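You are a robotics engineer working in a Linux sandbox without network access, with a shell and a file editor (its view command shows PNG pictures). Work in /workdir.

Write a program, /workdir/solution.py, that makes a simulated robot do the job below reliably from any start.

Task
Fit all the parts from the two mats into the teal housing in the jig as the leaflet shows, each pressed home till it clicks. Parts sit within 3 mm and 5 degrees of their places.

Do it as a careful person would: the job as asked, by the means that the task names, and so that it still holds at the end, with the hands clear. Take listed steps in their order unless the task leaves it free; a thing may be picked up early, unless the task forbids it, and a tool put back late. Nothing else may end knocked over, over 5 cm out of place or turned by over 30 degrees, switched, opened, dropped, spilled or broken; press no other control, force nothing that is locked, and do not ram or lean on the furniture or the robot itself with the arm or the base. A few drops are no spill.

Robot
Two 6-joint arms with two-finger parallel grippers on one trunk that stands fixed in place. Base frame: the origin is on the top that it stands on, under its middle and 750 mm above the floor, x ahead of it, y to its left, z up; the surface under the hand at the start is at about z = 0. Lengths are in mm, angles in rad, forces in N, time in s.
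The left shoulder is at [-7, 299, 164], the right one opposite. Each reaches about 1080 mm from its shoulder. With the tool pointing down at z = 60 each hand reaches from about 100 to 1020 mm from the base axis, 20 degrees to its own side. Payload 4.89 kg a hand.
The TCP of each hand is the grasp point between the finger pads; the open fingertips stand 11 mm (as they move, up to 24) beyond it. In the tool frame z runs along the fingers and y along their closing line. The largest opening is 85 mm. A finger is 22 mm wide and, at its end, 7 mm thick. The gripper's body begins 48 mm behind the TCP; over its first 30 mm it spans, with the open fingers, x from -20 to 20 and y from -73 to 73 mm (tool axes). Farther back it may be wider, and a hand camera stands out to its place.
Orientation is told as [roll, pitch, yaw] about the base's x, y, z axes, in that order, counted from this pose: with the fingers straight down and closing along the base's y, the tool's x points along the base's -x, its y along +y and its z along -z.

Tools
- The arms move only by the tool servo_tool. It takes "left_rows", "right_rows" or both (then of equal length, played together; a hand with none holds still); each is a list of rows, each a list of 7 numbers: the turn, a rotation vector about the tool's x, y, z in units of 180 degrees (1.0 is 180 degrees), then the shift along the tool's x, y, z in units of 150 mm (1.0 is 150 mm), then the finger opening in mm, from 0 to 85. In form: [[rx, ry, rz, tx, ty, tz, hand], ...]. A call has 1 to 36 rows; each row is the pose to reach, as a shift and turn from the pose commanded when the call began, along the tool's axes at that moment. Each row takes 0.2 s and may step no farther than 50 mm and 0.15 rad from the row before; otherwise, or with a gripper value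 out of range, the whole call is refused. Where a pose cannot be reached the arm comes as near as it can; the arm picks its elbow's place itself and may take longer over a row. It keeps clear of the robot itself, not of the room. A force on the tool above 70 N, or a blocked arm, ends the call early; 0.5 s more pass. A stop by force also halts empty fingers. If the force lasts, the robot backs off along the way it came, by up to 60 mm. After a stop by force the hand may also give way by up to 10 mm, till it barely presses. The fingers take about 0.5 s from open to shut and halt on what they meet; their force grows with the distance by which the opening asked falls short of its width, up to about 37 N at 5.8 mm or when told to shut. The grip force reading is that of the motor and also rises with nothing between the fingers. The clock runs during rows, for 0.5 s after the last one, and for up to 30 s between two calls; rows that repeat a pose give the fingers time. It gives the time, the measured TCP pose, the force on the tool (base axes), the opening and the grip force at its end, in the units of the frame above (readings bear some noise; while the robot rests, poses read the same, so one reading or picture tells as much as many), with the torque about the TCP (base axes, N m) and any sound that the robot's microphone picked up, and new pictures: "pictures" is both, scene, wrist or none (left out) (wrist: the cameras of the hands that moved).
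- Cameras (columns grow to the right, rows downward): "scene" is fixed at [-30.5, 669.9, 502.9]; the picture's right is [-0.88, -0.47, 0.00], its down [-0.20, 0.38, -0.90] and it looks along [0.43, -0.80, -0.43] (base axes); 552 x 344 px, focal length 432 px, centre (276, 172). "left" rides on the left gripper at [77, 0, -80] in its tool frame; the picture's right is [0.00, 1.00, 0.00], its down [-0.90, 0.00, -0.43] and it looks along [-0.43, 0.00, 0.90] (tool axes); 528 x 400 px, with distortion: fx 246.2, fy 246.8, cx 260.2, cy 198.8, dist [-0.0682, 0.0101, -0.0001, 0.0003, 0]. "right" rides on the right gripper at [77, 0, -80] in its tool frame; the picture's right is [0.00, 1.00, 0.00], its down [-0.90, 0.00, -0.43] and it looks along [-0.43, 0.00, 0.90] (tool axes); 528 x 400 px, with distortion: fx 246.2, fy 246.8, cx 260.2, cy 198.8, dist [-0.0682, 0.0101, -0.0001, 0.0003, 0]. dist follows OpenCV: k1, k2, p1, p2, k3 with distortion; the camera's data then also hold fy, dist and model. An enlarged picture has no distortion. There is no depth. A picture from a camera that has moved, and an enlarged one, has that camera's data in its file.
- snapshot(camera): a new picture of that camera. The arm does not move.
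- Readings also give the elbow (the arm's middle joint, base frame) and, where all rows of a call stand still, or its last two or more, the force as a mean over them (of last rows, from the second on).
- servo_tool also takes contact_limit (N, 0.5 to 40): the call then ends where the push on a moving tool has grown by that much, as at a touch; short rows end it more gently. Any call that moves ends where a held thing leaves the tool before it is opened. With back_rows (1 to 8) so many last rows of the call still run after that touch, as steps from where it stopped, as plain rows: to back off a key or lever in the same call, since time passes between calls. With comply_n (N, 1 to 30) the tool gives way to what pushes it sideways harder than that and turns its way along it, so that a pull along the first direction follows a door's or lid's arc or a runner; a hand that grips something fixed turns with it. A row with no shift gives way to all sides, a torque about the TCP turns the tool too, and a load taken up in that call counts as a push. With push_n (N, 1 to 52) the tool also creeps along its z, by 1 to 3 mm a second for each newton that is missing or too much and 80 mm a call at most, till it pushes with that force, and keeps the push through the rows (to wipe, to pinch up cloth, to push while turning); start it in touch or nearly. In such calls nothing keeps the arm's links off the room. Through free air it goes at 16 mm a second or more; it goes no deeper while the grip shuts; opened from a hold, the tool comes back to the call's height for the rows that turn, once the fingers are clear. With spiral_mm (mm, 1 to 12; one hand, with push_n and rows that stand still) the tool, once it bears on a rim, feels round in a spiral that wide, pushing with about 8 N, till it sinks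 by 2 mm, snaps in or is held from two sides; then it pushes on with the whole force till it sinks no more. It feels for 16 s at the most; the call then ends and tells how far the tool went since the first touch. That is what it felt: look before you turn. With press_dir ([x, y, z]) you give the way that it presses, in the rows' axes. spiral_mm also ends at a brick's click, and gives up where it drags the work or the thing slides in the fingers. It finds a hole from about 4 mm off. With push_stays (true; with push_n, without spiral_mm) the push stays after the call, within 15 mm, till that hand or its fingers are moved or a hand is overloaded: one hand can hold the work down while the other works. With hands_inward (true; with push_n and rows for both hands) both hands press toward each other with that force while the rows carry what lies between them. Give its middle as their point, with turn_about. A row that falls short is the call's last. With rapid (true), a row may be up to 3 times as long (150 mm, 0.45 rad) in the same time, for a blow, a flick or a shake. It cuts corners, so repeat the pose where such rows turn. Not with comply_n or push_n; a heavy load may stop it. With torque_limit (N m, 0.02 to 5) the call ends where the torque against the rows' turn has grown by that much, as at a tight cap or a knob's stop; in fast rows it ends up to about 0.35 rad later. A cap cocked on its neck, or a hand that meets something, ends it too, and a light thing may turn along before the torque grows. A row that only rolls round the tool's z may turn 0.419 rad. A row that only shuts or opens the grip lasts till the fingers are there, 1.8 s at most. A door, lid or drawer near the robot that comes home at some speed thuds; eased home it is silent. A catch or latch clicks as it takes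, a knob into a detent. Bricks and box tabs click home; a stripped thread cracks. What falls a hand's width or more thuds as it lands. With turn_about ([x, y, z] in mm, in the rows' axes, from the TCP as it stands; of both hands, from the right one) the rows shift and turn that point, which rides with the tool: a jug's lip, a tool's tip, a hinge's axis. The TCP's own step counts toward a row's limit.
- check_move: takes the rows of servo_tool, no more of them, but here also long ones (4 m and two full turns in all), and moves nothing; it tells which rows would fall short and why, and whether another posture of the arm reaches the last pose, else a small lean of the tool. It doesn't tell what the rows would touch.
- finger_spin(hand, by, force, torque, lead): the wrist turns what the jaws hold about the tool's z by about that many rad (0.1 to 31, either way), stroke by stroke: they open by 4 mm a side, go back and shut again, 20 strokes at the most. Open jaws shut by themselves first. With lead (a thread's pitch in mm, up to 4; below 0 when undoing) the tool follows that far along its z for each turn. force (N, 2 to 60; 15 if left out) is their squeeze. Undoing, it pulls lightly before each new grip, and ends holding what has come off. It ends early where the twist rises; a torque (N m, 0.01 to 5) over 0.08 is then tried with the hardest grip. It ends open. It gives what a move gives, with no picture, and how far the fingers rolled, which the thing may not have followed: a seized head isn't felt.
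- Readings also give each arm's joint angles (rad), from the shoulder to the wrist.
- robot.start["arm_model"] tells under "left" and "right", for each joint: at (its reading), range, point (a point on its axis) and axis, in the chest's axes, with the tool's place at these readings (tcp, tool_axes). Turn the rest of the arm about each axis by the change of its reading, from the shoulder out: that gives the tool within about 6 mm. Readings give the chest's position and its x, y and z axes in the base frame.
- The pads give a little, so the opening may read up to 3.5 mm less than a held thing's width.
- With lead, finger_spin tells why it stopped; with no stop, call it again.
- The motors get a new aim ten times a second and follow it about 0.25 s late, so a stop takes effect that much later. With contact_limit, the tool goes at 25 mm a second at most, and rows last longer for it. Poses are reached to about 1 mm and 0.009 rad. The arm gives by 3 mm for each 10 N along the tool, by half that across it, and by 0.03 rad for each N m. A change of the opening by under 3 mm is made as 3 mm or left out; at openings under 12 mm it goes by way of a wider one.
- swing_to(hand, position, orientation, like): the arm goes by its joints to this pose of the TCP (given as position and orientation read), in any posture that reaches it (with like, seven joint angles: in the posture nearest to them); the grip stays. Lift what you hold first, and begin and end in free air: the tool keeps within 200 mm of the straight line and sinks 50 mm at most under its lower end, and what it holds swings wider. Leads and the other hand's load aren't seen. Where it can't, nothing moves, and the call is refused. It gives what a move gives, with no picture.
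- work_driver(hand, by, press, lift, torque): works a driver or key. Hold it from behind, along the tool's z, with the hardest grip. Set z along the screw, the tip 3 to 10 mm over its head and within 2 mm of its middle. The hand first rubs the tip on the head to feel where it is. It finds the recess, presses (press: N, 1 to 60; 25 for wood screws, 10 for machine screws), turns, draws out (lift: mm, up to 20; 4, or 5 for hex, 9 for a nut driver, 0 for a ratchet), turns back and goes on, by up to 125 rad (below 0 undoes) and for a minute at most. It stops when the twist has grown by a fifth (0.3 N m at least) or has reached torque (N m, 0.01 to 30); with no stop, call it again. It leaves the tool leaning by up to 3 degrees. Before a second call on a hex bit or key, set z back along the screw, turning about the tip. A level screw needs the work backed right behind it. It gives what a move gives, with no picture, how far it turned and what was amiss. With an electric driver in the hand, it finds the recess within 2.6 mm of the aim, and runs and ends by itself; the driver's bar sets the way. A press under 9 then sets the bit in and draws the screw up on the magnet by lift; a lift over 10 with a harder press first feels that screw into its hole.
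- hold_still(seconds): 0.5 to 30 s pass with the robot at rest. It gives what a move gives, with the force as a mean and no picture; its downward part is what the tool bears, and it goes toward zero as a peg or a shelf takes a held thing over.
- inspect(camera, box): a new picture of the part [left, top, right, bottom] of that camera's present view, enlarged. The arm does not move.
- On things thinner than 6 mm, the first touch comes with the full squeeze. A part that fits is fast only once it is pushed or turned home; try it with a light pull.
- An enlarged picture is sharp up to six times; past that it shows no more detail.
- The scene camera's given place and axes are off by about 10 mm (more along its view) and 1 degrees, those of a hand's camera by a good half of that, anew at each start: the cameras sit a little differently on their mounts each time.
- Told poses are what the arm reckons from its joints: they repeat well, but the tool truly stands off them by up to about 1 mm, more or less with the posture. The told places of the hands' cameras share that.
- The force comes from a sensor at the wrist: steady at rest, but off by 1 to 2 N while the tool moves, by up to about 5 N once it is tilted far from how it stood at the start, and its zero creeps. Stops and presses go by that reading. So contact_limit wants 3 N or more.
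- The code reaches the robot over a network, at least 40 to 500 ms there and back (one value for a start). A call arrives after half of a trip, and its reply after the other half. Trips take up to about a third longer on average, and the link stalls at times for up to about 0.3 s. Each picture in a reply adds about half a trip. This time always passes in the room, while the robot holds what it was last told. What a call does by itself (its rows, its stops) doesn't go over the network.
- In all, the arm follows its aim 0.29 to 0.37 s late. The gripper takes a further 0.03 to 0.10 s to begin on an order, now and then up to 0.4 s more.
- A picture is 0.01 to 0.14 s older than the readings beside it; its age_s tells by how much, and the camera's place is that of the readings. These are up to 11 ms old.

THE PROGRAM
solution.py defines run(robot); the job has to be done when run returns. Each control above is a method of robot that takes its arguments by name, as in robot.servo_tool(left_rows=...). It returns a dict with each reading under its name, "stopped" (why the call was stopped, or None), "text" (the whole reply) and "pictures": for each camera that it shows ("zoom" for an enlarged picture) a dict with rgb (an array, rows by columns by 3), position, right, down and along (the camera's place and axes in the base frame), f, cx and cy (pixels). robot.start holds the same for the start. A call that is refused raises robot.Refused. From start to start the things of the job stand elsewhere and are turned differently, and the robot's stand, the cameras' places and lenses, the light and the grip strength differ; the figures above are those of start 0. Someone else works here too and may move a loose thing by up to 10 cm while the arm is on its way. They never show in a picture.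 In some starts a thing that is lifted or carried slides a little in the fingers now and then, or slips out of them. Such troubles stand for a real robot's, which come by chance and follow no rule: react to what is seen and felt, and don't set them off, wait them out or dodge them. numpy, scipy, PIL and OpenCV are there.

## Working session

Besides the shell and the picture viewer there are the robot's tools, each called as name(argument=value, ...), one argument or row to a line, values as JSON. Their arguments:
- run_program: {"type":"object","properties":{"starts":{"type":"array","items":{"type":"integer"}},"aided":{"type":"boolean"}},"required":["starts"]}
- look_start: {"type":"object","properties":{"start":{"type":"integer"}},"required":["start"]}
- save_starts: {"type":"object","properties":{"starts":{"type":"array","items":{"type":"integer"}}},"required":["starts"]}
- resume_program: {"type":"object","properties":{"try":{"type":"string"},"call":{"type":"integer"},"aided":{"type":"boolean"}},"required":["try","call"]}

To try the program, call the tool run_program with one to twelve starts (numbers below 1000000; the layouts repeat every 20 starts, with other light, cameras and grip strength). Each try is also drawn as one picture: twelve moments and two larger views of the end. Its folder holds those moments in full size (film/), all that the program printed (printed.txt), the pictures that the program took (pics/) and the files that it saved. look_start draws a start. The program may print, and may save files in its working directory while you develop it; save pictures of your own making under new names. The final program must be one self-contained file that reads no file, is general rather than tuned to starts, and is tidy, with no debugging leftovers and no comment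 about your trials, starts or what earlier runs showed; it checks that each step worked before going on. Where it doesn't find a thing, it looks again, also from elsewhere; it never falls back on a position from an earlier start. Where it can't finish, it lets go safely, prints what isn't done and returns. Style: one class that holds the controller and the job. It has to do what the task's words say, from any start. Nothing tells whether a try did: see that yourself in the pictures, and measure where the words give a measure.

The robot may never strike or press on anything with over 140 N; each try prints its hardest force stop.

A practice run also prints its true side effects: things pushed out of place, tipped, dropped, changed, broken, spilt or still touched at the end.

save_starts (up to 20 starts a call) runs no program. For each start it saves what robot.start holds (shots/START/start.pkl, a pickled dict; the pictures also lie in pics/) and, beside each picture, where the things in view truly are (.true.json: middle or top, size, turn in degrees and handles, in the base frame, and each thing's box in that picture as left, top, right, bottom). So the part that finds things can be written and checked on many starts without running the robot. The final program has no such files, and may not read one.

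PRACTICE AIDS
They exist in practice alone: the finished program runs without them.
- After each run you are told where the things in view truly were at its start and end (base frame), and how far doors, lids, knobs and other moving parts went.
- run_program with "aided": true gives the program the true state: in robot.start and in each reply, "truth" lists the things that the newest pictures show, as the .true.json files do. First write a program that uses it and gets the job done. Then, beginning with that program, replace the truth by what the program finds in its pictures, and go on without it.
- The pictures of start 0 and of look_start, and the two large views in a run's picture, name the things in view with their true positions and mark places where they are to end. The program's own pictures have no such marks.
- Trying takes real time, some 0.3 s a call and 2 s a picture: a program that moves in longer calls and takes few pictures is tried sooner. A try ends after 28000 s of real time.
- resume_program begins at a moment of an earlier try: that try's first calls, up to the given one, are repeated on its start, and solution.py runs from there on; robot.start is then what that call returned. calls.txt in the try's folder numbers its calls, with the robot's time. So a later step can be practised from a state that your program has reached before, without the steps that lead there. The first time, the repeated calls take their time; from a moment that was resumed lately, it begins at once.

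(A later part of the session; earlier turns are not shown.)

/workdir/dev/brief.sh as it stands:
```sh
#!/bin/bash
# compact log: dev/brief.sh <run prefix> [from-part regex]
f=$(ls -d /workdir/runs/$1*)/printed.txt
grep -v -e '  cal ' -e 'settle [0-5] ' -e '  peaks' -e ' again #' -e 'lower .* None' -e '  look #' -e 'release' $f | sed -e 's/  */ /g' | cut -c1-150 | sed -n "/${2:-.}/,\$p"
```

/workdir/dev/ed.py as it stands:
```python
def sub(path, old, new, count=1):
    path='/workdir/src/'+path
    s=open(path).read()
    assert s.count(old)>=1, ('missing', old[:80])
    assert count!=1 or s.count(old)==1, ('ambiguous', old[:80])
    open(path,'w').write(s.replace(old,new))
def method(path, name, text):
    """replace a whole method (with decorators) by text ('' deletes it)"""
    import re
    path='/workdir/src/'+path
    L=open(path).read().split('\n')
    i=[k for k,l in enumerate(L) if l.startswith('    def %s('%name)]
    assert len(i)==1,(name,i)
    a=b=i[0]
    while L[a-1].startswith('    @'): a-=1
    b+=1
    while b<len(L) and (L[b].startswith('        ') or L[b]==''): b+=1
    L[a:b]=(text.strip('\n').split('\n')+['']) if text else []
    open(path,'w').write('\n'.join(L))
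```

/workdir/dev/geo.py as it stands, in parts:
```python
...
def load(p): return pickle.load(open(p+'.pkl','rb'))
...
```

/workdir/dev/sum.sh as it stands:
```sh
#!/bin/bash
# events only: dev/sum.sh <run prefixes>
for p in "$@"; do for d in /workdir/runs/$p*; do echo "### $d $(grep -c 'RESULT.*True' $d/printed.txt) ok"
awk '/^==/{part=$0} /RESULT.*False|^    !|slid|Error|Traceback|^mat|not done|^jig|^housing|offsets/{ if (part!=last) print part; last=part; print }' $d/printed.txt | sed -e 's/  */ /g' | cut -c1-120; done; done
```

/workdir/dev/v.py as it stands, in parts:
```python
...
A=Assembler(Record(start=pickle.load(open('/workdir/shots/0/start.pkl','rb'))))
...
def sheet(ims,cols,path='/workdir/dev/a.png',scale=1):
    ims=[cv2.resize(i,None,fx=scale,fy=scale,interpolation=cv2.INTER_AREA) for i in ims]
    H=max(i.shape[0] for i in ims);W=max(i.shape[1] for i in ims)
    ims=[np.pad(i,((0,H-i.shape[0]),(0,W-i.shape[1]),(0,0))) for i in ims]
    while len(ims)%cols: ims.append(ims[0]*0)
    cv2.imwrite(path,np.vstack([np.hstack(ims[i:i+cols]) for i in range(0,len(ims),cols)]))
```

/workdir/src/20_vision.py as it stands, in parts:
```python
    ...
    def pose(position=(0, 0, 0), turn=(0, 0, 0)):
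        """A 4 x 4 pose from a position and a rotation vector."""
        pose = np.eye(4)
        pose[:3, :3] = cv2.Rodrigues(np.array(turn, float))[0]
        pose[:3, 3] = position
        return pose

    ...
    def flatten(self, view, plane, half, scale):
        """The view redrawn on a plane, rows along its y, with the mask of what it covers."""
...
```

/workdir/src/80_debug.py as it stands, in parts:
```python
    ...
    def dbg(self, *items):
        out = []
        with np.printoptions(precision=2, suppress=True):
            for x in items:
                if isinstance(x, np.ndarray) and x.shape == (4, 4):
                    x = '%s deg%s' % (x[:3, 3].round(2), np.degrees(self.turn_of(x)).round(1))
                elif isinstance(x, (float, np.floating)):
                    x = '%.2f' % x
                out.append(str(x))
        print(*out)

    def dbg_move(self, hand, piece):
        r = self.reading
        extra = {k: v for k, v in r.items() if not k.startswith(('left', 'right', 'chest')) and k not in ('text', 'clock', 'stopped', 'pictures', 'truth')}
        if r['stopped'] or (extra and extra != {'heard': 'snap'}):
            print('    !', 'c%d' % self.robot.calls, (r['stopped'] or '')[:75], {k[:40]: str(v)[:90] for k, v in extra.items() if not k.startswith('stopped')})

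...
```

```bash
cd /workdir; dev/sum.sh 021
```

```text
### /workdir/runs/021_start1 16 ok
jig 0.71 [310. -78.7 11.5] 0.00
housing 1.00 [306.63 -76.44 11.56] -0.00
 offsets [3.34 3.3 0.19] [ 8.66 13.93 -3.36 0.29] [307.79 -69.42 11.62] [-0.7 0.73 5.18] 0.67 0.34
 ! c31 stopped in row 11 (right hand): the force on the tool changed by as much as {}
 offsets [ 3.34 3.45 -0.04] [ 8.93 13.91 -3.28 0.15] [307.81 -69.42 11.9 ] [-0.69 0.8 5.11] 0.68 0.32
 offsets [ 3.19 7.65 -4.46] [ 0.97 -3.65 -2.19 0.72] [307.57 -69.93 12.22] [-1. 0.72 6.01] 0.35 0.14
 ! c58 stopped in row 17 (left hand): the force on the tool changed by as much as {}
 offsets [ 3.18 7.59 -4.38] [ 0.85 -3.63 -2.17 0.88] [307.57 -69.92 12.1 ] [-1.06 0.7 6. ] 0.35 0.15
mat [327.8 169.85 3. ]
mat [ 318.15 -316.09 3. ]
== shield can 850.40 c482
mat [317.43 170.8 3. ]
mat [ 319.53 -311.51 3. ]
RESULT shield can False
== card reader 950.00 c532
mat [315.09 170.98 3. ]
mat [ 319.2 -311.47 3. ]
mat [315.04 170.52 3. ]
mat [ 320. -311.73 3. ]
mat [315.69 170.47 3. ]
mat [ 319.56 -311.73 3. ]
RESULT card reader False
== link board 1270.60 c713
 ! c728 stopped in row 3 (right hand): the held thing left the tool; the commanded {}
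== short cover 1370.70 c769
 slid [0.33 0.02 2.52] deg[-0. 0.3 -0.2] [-0.2 1.2 3.8] 
 slid [0.42 0.42 2.29] deg[ 0.1 -0.1 0.1] [-0.7 0.4 3.7] 
 slid [0.01 0.39 2.37] deg[-0. 0.2 -0.2] [-1.1 1. 4.2] 
 slid [-0.73 0.21 0.2 ] deg[-0.1 -0. 0. ] [-1.3 0.4 2.2] 
 slid [-0.25 0.17 2. ] deg[-0.2 0.1 -0.2] [-0.7 0.1 3.9] 
### /workdir/runs/021_start10 15 ok
jig 0.69 [ 314. -115.45 11.5 ] 0.00
housing 1.00 [ 314.49 -112.3 -4.3 ] 0.00
 offsets [ -6.03 -4.2 -16.14] [ 0.64 -8.54 2.63 0.5 ] [ 307.5 -120.5 10.93] [-1.2 -0.54 -3.59] 0.35 0.27
 ! c31 stopped in row 14 (right hand): the force on the tool changed by as much as {}
 offsets [ -6.03 -3.96 -16.52] [ 1. -8.53 2.64 0.27] [ 307.52 -120.5 11.4 ] [-1.17 -0.45 -3.59] 0.34 0.24
 offsets [ 3.66 0.22 -5.27] [ 2.57 -3.01 -11.73 1.36] [ 308.45 -120.67 11.65] [-1.9 -0.92 -4.59] 0.56 0.15
 ! c58 stopped in row 15 (left hand): the force on the tool changed by as much as {}
 offsets [ 3.66 0.3 -5.36] [ 2.76 -3.02 -11.72 1.01] [ 308.45 -120.68 11.8 ] [-1.85 -0.91 -4.6 ] 0.56 0.14
mat [256.96 103.94 3. ]
mat [ 316.66 -376.16 3. ]
== wide-angle camera 224.80 c155
mat [256.84 104.08 3. ]
mat [ 315.94 -372.3 3. ]
mat [256.7 103.97 3. ]
mat [ 315.97 -372.28 3. ]
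mat [256.95 103.9 3. ]
mat [ 315.77 -372.31 3. ]
RESULT wide-angle camera False
== main camera 370.70 c263
mat [257.08 103.87 3. ]
mat [ 315.63 -372.42 3. ]
mat [257.21 104.29 3. ]
mat [ 315.78 -372.53 3. ]
mat [256.92 104.06 3. ]
mat [ 316.42 -371.99 3. ]
RESULT main camera False
== shield can 940.50 c647
mat [256.57 103.57 3. ]
mat [ 315.87 -372.04 3. ]
mat [256.18 103.63 3. ]
mat [ 316.16 -371.93 3. ]
RESULT shield can False
== card reader 1153.50 c753
mat [256.24 104.02 3. ]
mat [ 314.87 -370.51 3. ]
== link board 1337.20 c891
 slid [ 0.14 -0.75 0.1 ] deg[ 0.1 -0.1 -0. ] [-2.8 -2.2 2.8] 
### /workdir/runs/021_start13 17 ok
jig 0.66 [316. 26.85 11.5 ] 0.00
housing 1.00 [311.97 27.68 19.81] -0.01
 offsets [ 0.98 -1.63 7.61] [12.69 8.23 -7.3 0.35] [308.22 30.41 12. ] [ 0.07 -0.5 8.69] 0.26 0.27
 ! c31 stopped in row 16 (left hand): the force on the tool changed by as much as {}
 offsets [ 0.98 -1.68 7.69] [12.61 8.23 -7.3 0.4 ] [308.21 30.41 11.9 ] [ 0.07 -0.52 8.69] 0.26 0.27
 offsets [-1.32 -1.28 -3.09] [-3.09 4.65 -3. 0.26] [308.65 29.82 11.26] [0.11 0.31 7.34] 0.23 0.25
 ! c58 stopped in row 11 (right hand): the force on the tool changed by as much as {}
 offsets [-1.33 -0.96 -3.76] [-2.98 4.7 -3.18 0.21] [308.65 29.83 12. ] [0.05 0.29 7.53] 0.22 0.27
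mat [301.51 289.05 3. ]
mat [ 296.58 -219.4 3. ]
== main camera 248.90 c191
mat [302.41 289.22 3. ]
mat [ 296.03 -216.62 3. ]
mat [302.13 289.01 3. ]
mat [ 295.96 -216.47 3. ]
mat [301.86 289.06 3. ]
mat [ 296. -216.22 3. ]
RESULT main camera False
== shield can 951.20 c600
mat [301.92 288.82 3. ]
mat [ 295.85 -216.22 3. ]
mat [301.95 288.86 3. ]
mat [ 294.1 -215.24 3. ]
== link board 1285.00 c844
 slid [-0.3 -0.17 0. ] deg[-0.1 -0.1 0.4] [0.5 0.5 2.3] 
### /workdir/runs/021_start16 16 ok
jig 0.69 [304. 25.45 11.5 ] 0.00
housing 1.00 [303.71 25.03 18.53] -0.00
 offsets [3.03 4.41 7.41] [ 2.36 10.59 -3.94 0.74] [308.44 30.53 11.95] [1.28 2.1 4.95] 0.25 0.29
 ! c31 stopped in row 17 (left hand): the force on the tool changed by as much as {}
 offsets [3.03 4.17 7.71] [ 2. 10.62 -4.03 1.47] [308.42 30.53 11.5 ] [1.27 2.07 5.04] 0.25 0.26
 offsets [ 1.87 -7. 0.94] [-12.13 2.77 -6.68 1.88] [307.61 29.86 11.61] [-0.04 2.07 6.71] 0.48 0.34
 ! c58 stopped in row 15 (right hand): the force on the tool changed by as much as {}
 offsets [ 1.85 -6.85 0.8 ] [-11.82 2.88 -6.8 1.06] [307.61 29.88 11.9 ] [-0.14 2.11 6.86] 0.48 0.30
mat [267.17 243.92 3. ]
mat [ 337.37 -220.19 3. ]
== wide-angle camera 210.70 c153
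mat [267.81 243.99 3. ]
mat [ 338.82 -217.98 3. ]
mat [267.28 244.27 3. ]
mat [ 338.61 -218.01 3. ]
mat [267.59 244.07 3. ]
mat [ 337.95 -218.24 3. ]
RESULT wide-angle camera False
== earpiece 458.70 c304
mat [268.59 242.93 3. ]
mat [ 338.33 -218.13 3. ]
 ! c360 stopped in row 4 (left hand): the force on the tool changed by as much as w {}
mat [268.34 243.08 3. ]
mat [ 338.02 -218.37 3. ]
== selfie camera 711.80 c432
mat [268.87 243.28 3. ]
mat [ 338.44 -218.07 3. ]
== card reader 1166.20 c726
mat [267.55 243.03 3. ]
mat [ 339.85 -218.31 3. ]
mat [267.62 243.37 3. ]
mat [ 339.38 -218.61 3. ]
RESULT card reader False
== link board 1397.30 c887
 slid [-0.1 -0.6 -0.1] deg[-0. 0. -0.4] [0.4 0.4 1.4] 
== short cover 1463.10 c935
 slid [-0.24 0.73 0.5 ] deg[ 0.1 0. -0. ] [-0.3 0.6 3.3] 
### /workdir/runs/021_start2 14 ok
jig 0.67 [308. -18.5 11.5] 0.00
housing 1.00 [306.78 -15.17 -1.98] -0.02
 offsets [ -5.15 4.61 -12.74] [ 1.8 5.46 -13.4 0.28] [308.76 -19.21 11.49] [ 1.38 0.4 14.24] 0.26 0.22
 ! c31 stopped in row 16 (left hand): the force on the tool changed by as much as {}
 offsets [ -5.15 4.61 -12.75] [ 1.8 5.46 -13.4 0.28] [308.76 -19.21 11.5 ] [ 1.38 0.4 14.24] 0.26 0.22
 offsets [-2.7 3.93 0.21] [-10.3 10.12 6.02 0.25] [309.19 -19.94 12.02] [ 2.51 -0.82 15.42] 0.23 0.38
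 ! c58 stopped in row 15 (right hand): the force on the tool changed by as much as {}
 offsets [-2.68 4.07 -0.14] [-10.08 10.09 6.09 0.12] [309.2 -19.91 12.4 ] [ 2.53 -0.76 15.35] 0.23 0.36
mat [305.87 220.98 3. ]
mat [ 271. -243.69 3. ]
== wide-angle camera 219.90 c155
mat [306.11 221.41 3. ]
mat [ 270.59 -240.1 3. ]
mat [306.04 221.17 3. ]
mat [ 270.47 -239.87 3. ]
mat [306.01 221.37 3. ]
mat [ 270.72 -240.17 3. ]
RESULT wide-angle camera False
== earpiece 486.50 c311
mat [307.47 220.46 3. ]
mat [ 270.87 -240.12 3. ]
 ! c355 stopped in row 3 (left hand): the force on the tool changed by as much as w {}
mat [305.84 221.67 3. ]
mat [ 270.74 -240.21 3. ]
RESULT earpiece False
== selfie camera 603.70 c392
mat [304.93 221.92 3. ]
mat [ 270.51 -240.24 3. ]
mat [305.23 222.1 3. ]
mat [ 270.86 -240.13 3. ]
mat [305.52 221.8 3. ]
mat [ 270.56 -240.22 3. ]
RESULT selfie camera False
== buzzer 906.50 c551
 slid [-0.36 -0.3 0.7 ] deg[-0.1 -0.1 -0.1] [-0.4 0.4 0.6] 
== shield can 1136.40 c714
mat [306.38 219.69 3. ]
mat [ 270.75 -239.86 3. ]
mat [306.3 219.87 3. ]
mat [ 270.9 -239.83 3. ]
mat [303.89 221.31 3. ]
mat [ 270.56 -239.54 3. ]
== card reader 1401.10 c867
mat [304.03 221.32 3. ]
mat [ 271.25 -240.03 3. ]
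mat [304.63 221.38 3. ]
mat [ 271.44 -240.16 3. ]
mat [304.83 221.42 3. ]
mat [ 271.39 -240.19 3. ]
RESULT card reader False
== charging coil 1638.80 c1019
 slid [ 0.45 -0.24 -0. ] deg[-0.1 0.1 -0.2] [-0.3 1.3 1.9] 
### /workdir/runs/021_start3 17 ok
jig 0.70 [ 310. -132.85 11.5 ] 0.00
housing 1.00 [ 309.44 -126.41 0.6 ] 0.00
 offsets [ 5.7 1.19 -10.43] [8.29 3.28 2.53 0.78] [ 307.07 -119.63 10.9 ] [-0.82 3.2 -2.01] 0.31 0.34
 ! c31 stopped in row 16 (right hand): the force on the tool changed by as much as {}
 offsets [ 5.7 1.38 -10.75] [8.53 3.28 2.55 0.48] [ 307.07 -119.63 11.3 ] [-0.81 3.26 -2.03] 0.31 0.33
 offsets [ 0.38 -1.62 -13.32] [-6.57 1.57 -5.2 0.21] [ 307.1 -119.74 12.22] [0.86 1.41 0.46] 0.24 0.18
 ! c58 stopped in row 14 (left hand): the force on the tool changed by as much as {}
 offsets [ 0.38 -1.88 -12.77] [-6.69 1.64 -5.32 0.41] [ 307.12 -119.73 11.6 ] [0.8 1.41 0.59] 0.24 0.22
mat [305.69 102.01 3. ]
mat [ 282.23 -348.14 3. ]
== aerial 562.10 c428
 slid [ 0.19 -0.13 1. ] deg[ 0. -0.1 -0.2] [-1.7 0.6 2.4] 
== card reader 709.10 c541
mat [304.31 101.32 3. ]
mat [ 283.94 -345.04 3. ]
mat [304.21 101.33 3. ]
mat [ 284.11 -345.05 3. ]
mat [303.82 101.03 3. ]
mat [ 283.89 -345.18 3. ]
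RESULT card reader False
== link board 965.30 c725
 slid [-0.08 0.12 -0.1 ] deg[ 0. -0.2 0.1] [-0.3 0.5 2.9] 
```

```bash
cd /workdir && python3 - <<'EOF'
exec(open('/workdir/dev/ed.py').read())
sub('80_debug.py',"        print(*out)","        with open('log.txt', 'a') as f:\n            print(*out, file=f)")
sub('80_debug.py',"            print('    !',","            self.dbg('    !',")
EOF
sed -i 's/printed.txt/log.txt/g' dev/brief.sh dev/sum.sh; for d in runs/021*; do cp $d/printed.txt $d/log.txt; done
p(){ sed -n "/^== $2/,/^RESULT/p" runs/021_start$1/log.txt | grep -v -e '^mat' | head -${3:-4} | cut -c1-110; }
p 1 shield 8; p 1 card; p 10 wide; p 10 main.c; p 10 shield 9; p 13 main.c; p 16 wide; p 16 earp 12; p 2 earp 12; p 2 selfie; p 3 card
python3 - <<'EOF'
exec(open('/workdir/dev/v.py').read())
ims=[]
for n in (1,10,2):
    for f in sorted(glob.glob(f'/workdir/runs/021_start{n}/scan*.pkl'))[:2]:
        v=pickle.load(open(f,'rb')); v.image=v.image.astype(np.float32); A.offsets[v.hand]=v.offset
        im,c=A.flatten(v,A.pose(v.point+(0,0,4)),230,1.7); ims.append(im.astype(np.uint8)[...,::-1].copy())
sheet([ims[i] for i in (0,2,4,1,3,5)],3)
EOF
```

```text
== shield can 850.40 c482
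  peaks 0.61(417,-247) 0.60(465,5) 0.59(327,-326)
  look #83 c485 0.45 [ 417.08 -255.53   -2.48] deg[ 0.2 -0.   1.4]
  peaks 0.61(464,6) 0.56(441,-17) 0.55(238,-341)
  look #94 c517 0.70 [467.7    4.03  16.49] deg[ 0.6 -1.   3. ]
  again #95 c520 0.52 [464.73   3.55  16.8 ] deg[-0.3  0.3  2.9]
  peaks 0.61(464,6) 0.56(441,-17) 0.55(238,-341)
  look #96 c523 0.68 [467.41   3.96  16.39] deg[ 1.  -0.9  3. ]
== card reader 950.00 c532
  peaks 0.42(443,-16) 0.41(437,-17) 0.41(232,-341)
  look #100 c535 0.52 [447.15 -21.54  18.09] deg[  0.6  -1.  -86.9]
  look #101 c538 0.50 [443.01 -22.78  12.79] deg[1.  0.6 3.1]
== wide-angle camera 224.80 c155
  peaks 0.50(385,-288) 0.50(318,-387) 0.47(243,48)
  look #37 c158 0.17 [ 386.8  -291.85    9.29] deg[ 0.  -0.1 16.3]
  look #38 c161 0.30 [ 325.51 -387.04   23.1 ] deg[  7.   -5.8 106. ]
== main camera 370.70 c263
  peaks 0.50(323,-382) 0.46(319,-388) 0.46(183,9)
  look #79 c266 0.28 [ 323.65 -382.03   12.99] deg[   0.6    0.8 -163.8]
  look #80 c269 0.31 [ 324.24 -382.03   11.44] deg[   2.2    1.9 -163.8]
== shield can 940.50 c647
  peaks 0.63(321,-385) 0.61(334,-381) 0.51(183,8)
  look #157 c650 0.27 [ 326.49 -385.65    2.8 ] deg[-0.   0.  16.4]
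  look #158 c653 0.30 [ 325.35 -385.53    2.8 ] deg[   0.     0.  -163.7]
  peaks 0.57(239,-423) 0.56(445,-182) 0.48(249,31)
  look #169 c683 0.36 [ 240.4  -422.98   15.37] deg[  2.7   4.1 106. ]
  look #170 c690 0.55 [ 445.93 -175.01   14.82] deg[  -6.1   -0.  -176.8]
  peaks 0.57(239,-423) 0.56(445,-182) 0.48(249,31)
  look #171 c696 0.36 [ 240.17 -422.94   15.49] deg[  2.3   4.2 105.9]
== main camera 248.90 c191
  peaks 0.54(353,-112) 0.54(271,174) 0.53(358,-125)
  look #42 c197 0.23 [ 356.24 -115.53   10.42] deg[ -0.4   0.1 -69.3]
  look #43 c203 0.40 [271.68 172.9   20.29] deg[ 18.5  -2.5 121.3]
== wide-angle camera 210.70 c153
  peaks 0.55(162,184) 0.53(442,-173) 0.51(344,153)
  look #37 c159 0.43 [163.35 184.82   5.91] deg[   1.3    0.4 -100.1]
  look #38 c165 0.13 [ 451.53 -180.05    6.02] deg[ 0.1  0.1 -3.7]
== earpiece 458.70 c304
  peaks 0.66(165,186) 0.58(443,-29) 0.57(173,241)
  look #84 c307 0.48 [164.69 183.86  14.66] deg[  0.7   1.5 -10.6]
  peaks 0.68(165,186) 0.58(173,241) 0.58(443,-29)
  look #95 c342 0.52 [164.72 183.79  14.65] deg[ -1.8 -12.7 -10.5]
  look #96 c348 0.43 [171.64 241.2   15.57] deg[  0.4  -0.3 -10.6]
  peaks 0.68(165,186) 0.58(173,241) 0.58(443,-29)
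  look #97 c355 0.69 [165.29 185.34  10.37] deg[  3.5  -0.4 -10.4]
  again #98 c358 0.62 [164.67 184.86  11.19] deg[  2.8  -0.5 -10.8]
  both [164.76 185.26  11.97] 6.97 [  52.64  -12.3  -188.48] 0.41 grasp [ 0.    0.   20.22] 10.00
    ! c360 stopped in row 4 (left hand): the force on the tool changed by as much as w {}
  peaks 0.68(165,186) 0.58(173,241) 0.58(443,-29)
== earpiece 486.50 c311
  peaks 0.62(236,130) 0.58(224,186) 0.52(279,-206)
  look #84 c314 0.59 [236.92 131.32   8.3 ] deg[ 3.  -1.5  9.7]
  look #85 c317 0.36 [224.23 186.49   4.66] deg[-0.3 -1.8  5.6]
  peaks 0.62(236,130) 0.58(224,186) 0.53(377,-50)
  look #96 c344 0.57 [237.08 131.     8.07] deg[ 1.9 -1.4  9.7]
  look #97 c347 0.33 [223.93 186.67  12.18] deg[-5.4 -1.1  8.8]
  peaks 0.62(236,130) 0.58(224,186) 0.53(377,-50)
  look #98 c350 0.60 [237.26 131.16   8.2 ] deg[ 2.7 -1.5  9.7]
  again #99 c353 0.60 [236.86 129.02   9.58] deg[1.1 0.3 9.5]
  both [236.8  129.16   9.89] 4.89 [ 30.13   2.66 168.01] 0.34 grasp [ 0.    0.   20.22] 10.00
    ! c355 stopped in row 3 (left hand): the force on the tool changed by as much as w {}
== selfie camera 603.70 c392
  peaks 0.66(288,-252) 0.63(318,303) 0.62(276,-252)
  look #114 c398 0.46 [ 287.28 -253.04   29.21] deg[-0.4 12.6  7.6]
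  look #115 c404 0.23 [318.19 303.66  -2.43] deg[   0.1    0.4 -170.4]
== card reader 709.10 c541
  peaks 0.58(390,17) 0.54(393,71) 0.50(389,-283)
  look #88 c547 0.27 [392.35  19.56  -0.76] deg[ 0.4 -0.1 -4.9]
  look #89 c550 0.23 [395.29  73.03   2.64] deg[ 0.4  0.2 85.3]
```

```bash
cd /workdir; ls; ls src dev runs | head -120; wc -l src/*; cat src/00_head.py
```

```text
__pycache__
dev
pics
runs
shots
solution.py
src
start0
dev:
a.png
b.png
brief.sh
build.sh
cal0.pkl
cal1.py
e1.py
e2.py
ed.py
fit1.npy
fit1.py
fit2.npy
fit2.py
geo.py
hous2.py
hous_v.png
jig.py
lay.py
lay2.py
leaf0.png
leaf1.png
leaf2.png
lib.py
m_left0.png
m_left1.png
m_scene0.png
m_scene1.png
model0.py
mont.py
parts0.py
parts1.pkl
parts1.py
parts2.py
parts_t.png
rim.py
show.py
sil.py
sum.sh
v.py

runs:
002_start1
003_start0
004_start0
005_start0
006_start0
007_start0
008_start0
009_start0
010_start0
011_start0
012_start0
013_start0
014_start0
015_start0
016_start0
017_start0
018_start0
019_start0
020_start1
020_start10
020_start2
020_start3
021_start1
021_start10
021_start13
021_start16
021_start2
021_start3

src:
00_head.py
20_vision.py
30_motion.py
40_job.py
80_debug.py
90_tail.py
  145 src/00_head.py
  277 src/20_vision.py
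  225 src/30_motion.py
  346 src/40_job.py
   63 src/80_debug.py
    5 src/90_tail.py
 1061 total
"""Fits the phone parts from the two mats into the housing in the jig, in the leaflet's order.

Lengths are in mm. Every thing has its own frame: the housing's lies in the middle of its floor
with x toward the camera end, a part's in the middle of its top face with the axes it has when
fitted. Things are located by fitting their drawn edges to enlarged hand-camera pictures.
"""
from functools import cache
from itertools import product
from types import SimpleNamespace as Record

import cv2
import numpy as np
from scipy.spatial.transform import Rotation

COLOURS = {
    'silver': (200, 200, 195), 'black': (40, 40, 40), 'grey': (140, 140, 142),
    'slate': (100, 102, 104), 'white': (235, 235, 225), 'gold': (225, 180, 80),
    'brass': (170, 135, 55), 'copper': (190, 110, 55), 'red': (175, 45, 40),
    'blue': (55, 85, 155), 'green': (50, 135, 80), 'cream': (190, 185, 140),
    'teal': (60, 160, 150),
}

# name, size, corner radius, colour, place of its underside in the housing, marks on its top.
# A mark is x, y, length, width, corner radius, colour (None: any) and height; a disc has a
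# corner radius of half its length.
PARTS = [
    ('charging board', (28, 39, 3.4), 1.2, 'blue', (-63, -14.5, 0), [
        (5.5, 11.5, 7, 7, 0, 'black', 0.15), (9.5, -13, 5, 9, 0, 'black', 0.1),
        (-8, -12, 3.95, 3.95, 2, 'gold', 0.1), (-10, 4.3, 8, 8.8, 1.2, 'silver', 1.8)]),
    ('mainboard', (26, 46, 3.5), 1.2, 'green', (46, -11, 0), [
        (0, 12, 16.7, 17.7, 0, 'white', 0.1), (0, 12, 15.5, 16.5, 0, 'green', 0),
        (0, -4.5, 20.6, 12.6, 0, 'gold', 0.1), (0, -4.5, 19.4, 11.4, 0, 'green', 0),
        (0, -4.5, 8, 8, 0, 'black', 0.15), (0, 12, 4, 12, 0, 'black', 0.1),
        (-8, -16.5, 5, 9, 0, 'black', 0.1)]),
    ('wide-angle camera', (14, 14, 6.3), 1.2, 'gold', (46, 24, 0), [
        (1.3, 0, 9.55, 9.55, 4.8, 'black', 0.1), (1.3, 0, 5.92, 5.92, 3, None, 0.15),
        (-5.5, 0, 2.2, 10, 0, 'black', 0.1)]),
    ('main camera', (18, 18, 7.2), 1.2, 'silver', (67, 24, 0), [
        (1.3, 0, 13.54, 13.54, 6.8, 'black', 0.1), (1.3, 0, 8.36, 8.36, 4.2, None, 0.15),
        (-7.5, 0, 2.2, 14, 0, 'black', 0.1)]),
    ('earpiece', (10, 18, 5), 1.2, 'black', (72, 1, 0), [
        (1.4, 0, 4.8, 14, 1.6, 'grey', 0.1), (-3.2, 3, 2.4, 3.2, 0.4, 'gold', 0.1),
        (-3.2, -3, 2.4, 3.2, 0.4, 'gold', 0.1)]),
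    ('selfie camera', (11, 11, 5), 1.2, 'grey', (71.5, -16.5, 0), [
        (1.3, 0, 6.57, 6.57, 3.3, 'black', 0.1), (1.3, 0, 4.06, 4.06, 2.1, None, 0.15),
        (-4, 0, 2.2, 7, 0, 'black', 0.1)]),
    ('headphone socket', (15, 8, 5), 1.2, 'silver', (69.5, -29, 0), [
        (4.1, 0, 6, 5.2, 0.7, 'black', 0.1), (-5.4, 0, 2.6, 6.4, 0, 'black', 0.1)]),
    ('buzzer', (10, 16, 4.6), 1.2, 'silver', (-53, 25, 0), [
        (0, 2.25, 7.2, 8.5, 0.8, 'grey', 0.1), (0, -5.25, 7.2, 3.5, 0.6, 'red', 0.1)]),
    ('loudspeaker', (16, 21, 5), 1.2, 'black', (-69, 22.5, 0), [
        (2.6, 0, 8.4, 17, 1.8, 'grey', 0.1), (-6.2, 3, 2.4, 3.2, 0.4, 'gold', 0.1),
        (-6.2, -3, 2.4, 3.2, 0.4, 'gold', 0.1)]),
    ('aerial', (33, 12.5, 3), 1.2, 'cream', (-27.5, -27.75, 0), [
        (12, 0, 4.75, 4.75, 2.4, 'brass', 0.1),
        *((x, 0, 1.4, 9, 0, 'copper', 0.1) for x in (5.7, -0.3, -6.3, -12.3)),
        *((x, 1.5, 1.4, 6, 0, 'copper', 0.1) for x in (2.7, -3.3, -9.3))]),
    ('side key', (34, 12.5, 3), 1.2, 'copper', (11, -27.75, 0), [
        (0, 4.2, 30, 2.4, 0, 'black', 0.1),
        *((x, -1.5, 5.9, 5.9, 3, 'silver', 0.2) for x in (11, 2, -11))]),
    ('shield can', (20, 12, 2.8), 1.2, 'copper', (46, -15.5, 3.5), [
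        (6.25, 0, 4.5, 9, 0.5, 'black', 0.1)]),
    ('card reader', (16, 17, 3), 1.2, 'silver', (46, 1, 3.5), [
        (0, 0, 10, 12, 0, 'grey', 0.05), (0, 2.5, 5, 4, 0.6, 'gold', 0.1)]),
    ('battery', (73, 52, 5.6), 1.2, 'slate', (-7.5, 8, 0), [
        (31.5, 0, 8, 50, 0.5, 'gold', 0.1), (2, 0, 45, 41, 5, 'white', 0.1),
        (2, 0, 43.7, 39.7, 5, 'slate', 0)]),
    ('charging coil', (44, 40, 1.5), 4.5, 'black', (-5.5, 8, 5.6), [
        (-3, 0, 34.7, 34.7, 17.4, 'copper', 0.1), (-3, 0, 16, 16, 8, 'black', 0),
        (19, -0.1, 3.5, 11.3, 0, 'gold', 0.1)]),
    ('link board', (98.6, 9, 1.2), 1, 'copper', (-7.75, -27.5, 3.5), [
        (45.5, 0, 7.6, 9, 0.8, 'silver', 1.5), (-45.5, 0, 7.6, 9, 0.8, 'blue', 1.5)]),
    ('short cover', (19.3, 42, 1.2), 2, 'silver', (69.7, -10, 5.5), [
        (-6.7, 15, 2.45, 2.45, 1.25, None, 0), (-7.1, -6, 2.45, 2.45, 1.25, None, 0),
        (1, -9.4, 6.7, 14.7, 1.5, 'black', 0.3)]),
    ('long cover', (20.7, 62, 1.2), 2, 'silver', (-69.2, 0, 5.5), [
        (6.2, 8.55, 2.45, 2.45, 1.25, None, 0), (-4.8, 8.55, 2.45, 2.45, 1.25, None, 0),
        (1, -13.9, 7.2, 21.8, 2, 'grey', 0.3)]),
]

HOUSING = (164, 78, 8)
HOUSING_FLOOR = 11.5
POCKET_PLAY = 0.6
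RIB_TOP = 1.4
# What stands in the empty housing and around it, as x, y, length, width, corner radius and top,
# each drawn over the ones before it.
RELIEF = [
    (0, 0, 182, 92, 0, 3.2), (0, 0, 164, 78, 9.5, 8), (0, 0, 160.8, 74.8, 8, 0),
    (79.4, -10, 2, 42, 0, 5.5), (-79.4, 0, 2, 62, 0, 5.5),
    *((x, y, 3.2, 3.2, 1.6, 7.6) for x, y in ((63, 5), (62.6, -16), (-63, 8.6), (-74, 8.6))),
]
RELIEF_SCALE, RELIEF_SPAN = 4, 130
JIG_PLATE = (0, 0, 192, 114, 4)
JIG_MARKS = [(86, 0, 8.5, 92, 0, 'red', 0), (-86, 0, 8.5, 92, 0, 'red', 0),
             (0, 0, 157, 70, 6, 'silver', 0)]
# The heights on which a loose part can lie: its stand, the mat, the table.
SUPPORTS = (11, 3, 0)

HANDS = ('left', 'right')
DOWN = np.diag([-1.0, 1.0, -1.0, 1.0])
TIP_REACH = ((0, 12, 20, 30, 40, 55, 70, 85), (23.6, 24.1, 23.9, 23.4, 22.3, 19.7, 16.0, 10.6))
WRIST_OFFSET = 135
BLIND_RADIUS = 250
TRAVEL = 56
GRIP_DEPTH = 3.8
PITCHES = (0, 0.15, -0.15, 0.3, -0.3, 0.45, -0.45)
REST_HEIGHT = 1.2
PIXEL_NOISE = 0.3


class Assembler:
    """Controls both arms and carries out the leaflet's steps."""

    def __init__(self, robot):
        self.robot = robot
        self.reading = robot.start
        self.aims = {hand: self.tool(hand) for hand in HANDS}
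        self.openings = {hand: min(85.0, self.reading[hand + '_opening']) for hand in HANDS}
        self.lenses = {hand: robot.start['pictures'][hand] for hand in HANDS}
        self.mounts = {hand: np.linalg.inv(self.tool(hand)) @ self.camera_pose(self.lenses[hand])
                       for hand in HANDS}
        self.offsets = {hand: np.zeros(7) for hand in HANDS}
        self.housings = {}
        self.scans = []
        self.fitted = []
        self.parked = set()
        self.parts = [self.describe(*entry) for entry in PARTS]
        self.relief = np.zeros((2 * RELIEF_SCALE * RELIEF_SPAN,) * 2, np.float32)
        for *shape, top in RELIEF:
            self.stamp(self.relief, shape, top)

    def describe(self, name, size, corner, colour, place, marks):
        part = Record(name=name, size=np.array(size, float), corner=corner, place=place,
                      marks=marks, home=self.pose((*place[:2], place[2] + size[2])))
        bevel = 0.25 * (size[2] > 2)
        sides = self.rim((0, 0, *size[:2], corner), (0, 0, 0), (-bevel, bevel - size[2]),
                         0.5 if bevel else 1.0)
        for x, y, length, width, _, _, height in marks:
            under = np.all(2 * np.abs(sides[:, :2] - (x, y)) < (length + 0.1, width + 0.1), axis=1)
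            sides[under, 2] += height
        inner = self.mark_edges(colour, marks)
        inner = inner[np.all(2 * np.abs(inner[:, :2]) < part.size[:2] - 0.1, axis=1)]
        part.edges = np.vstack([sides, inner])
        return part
```

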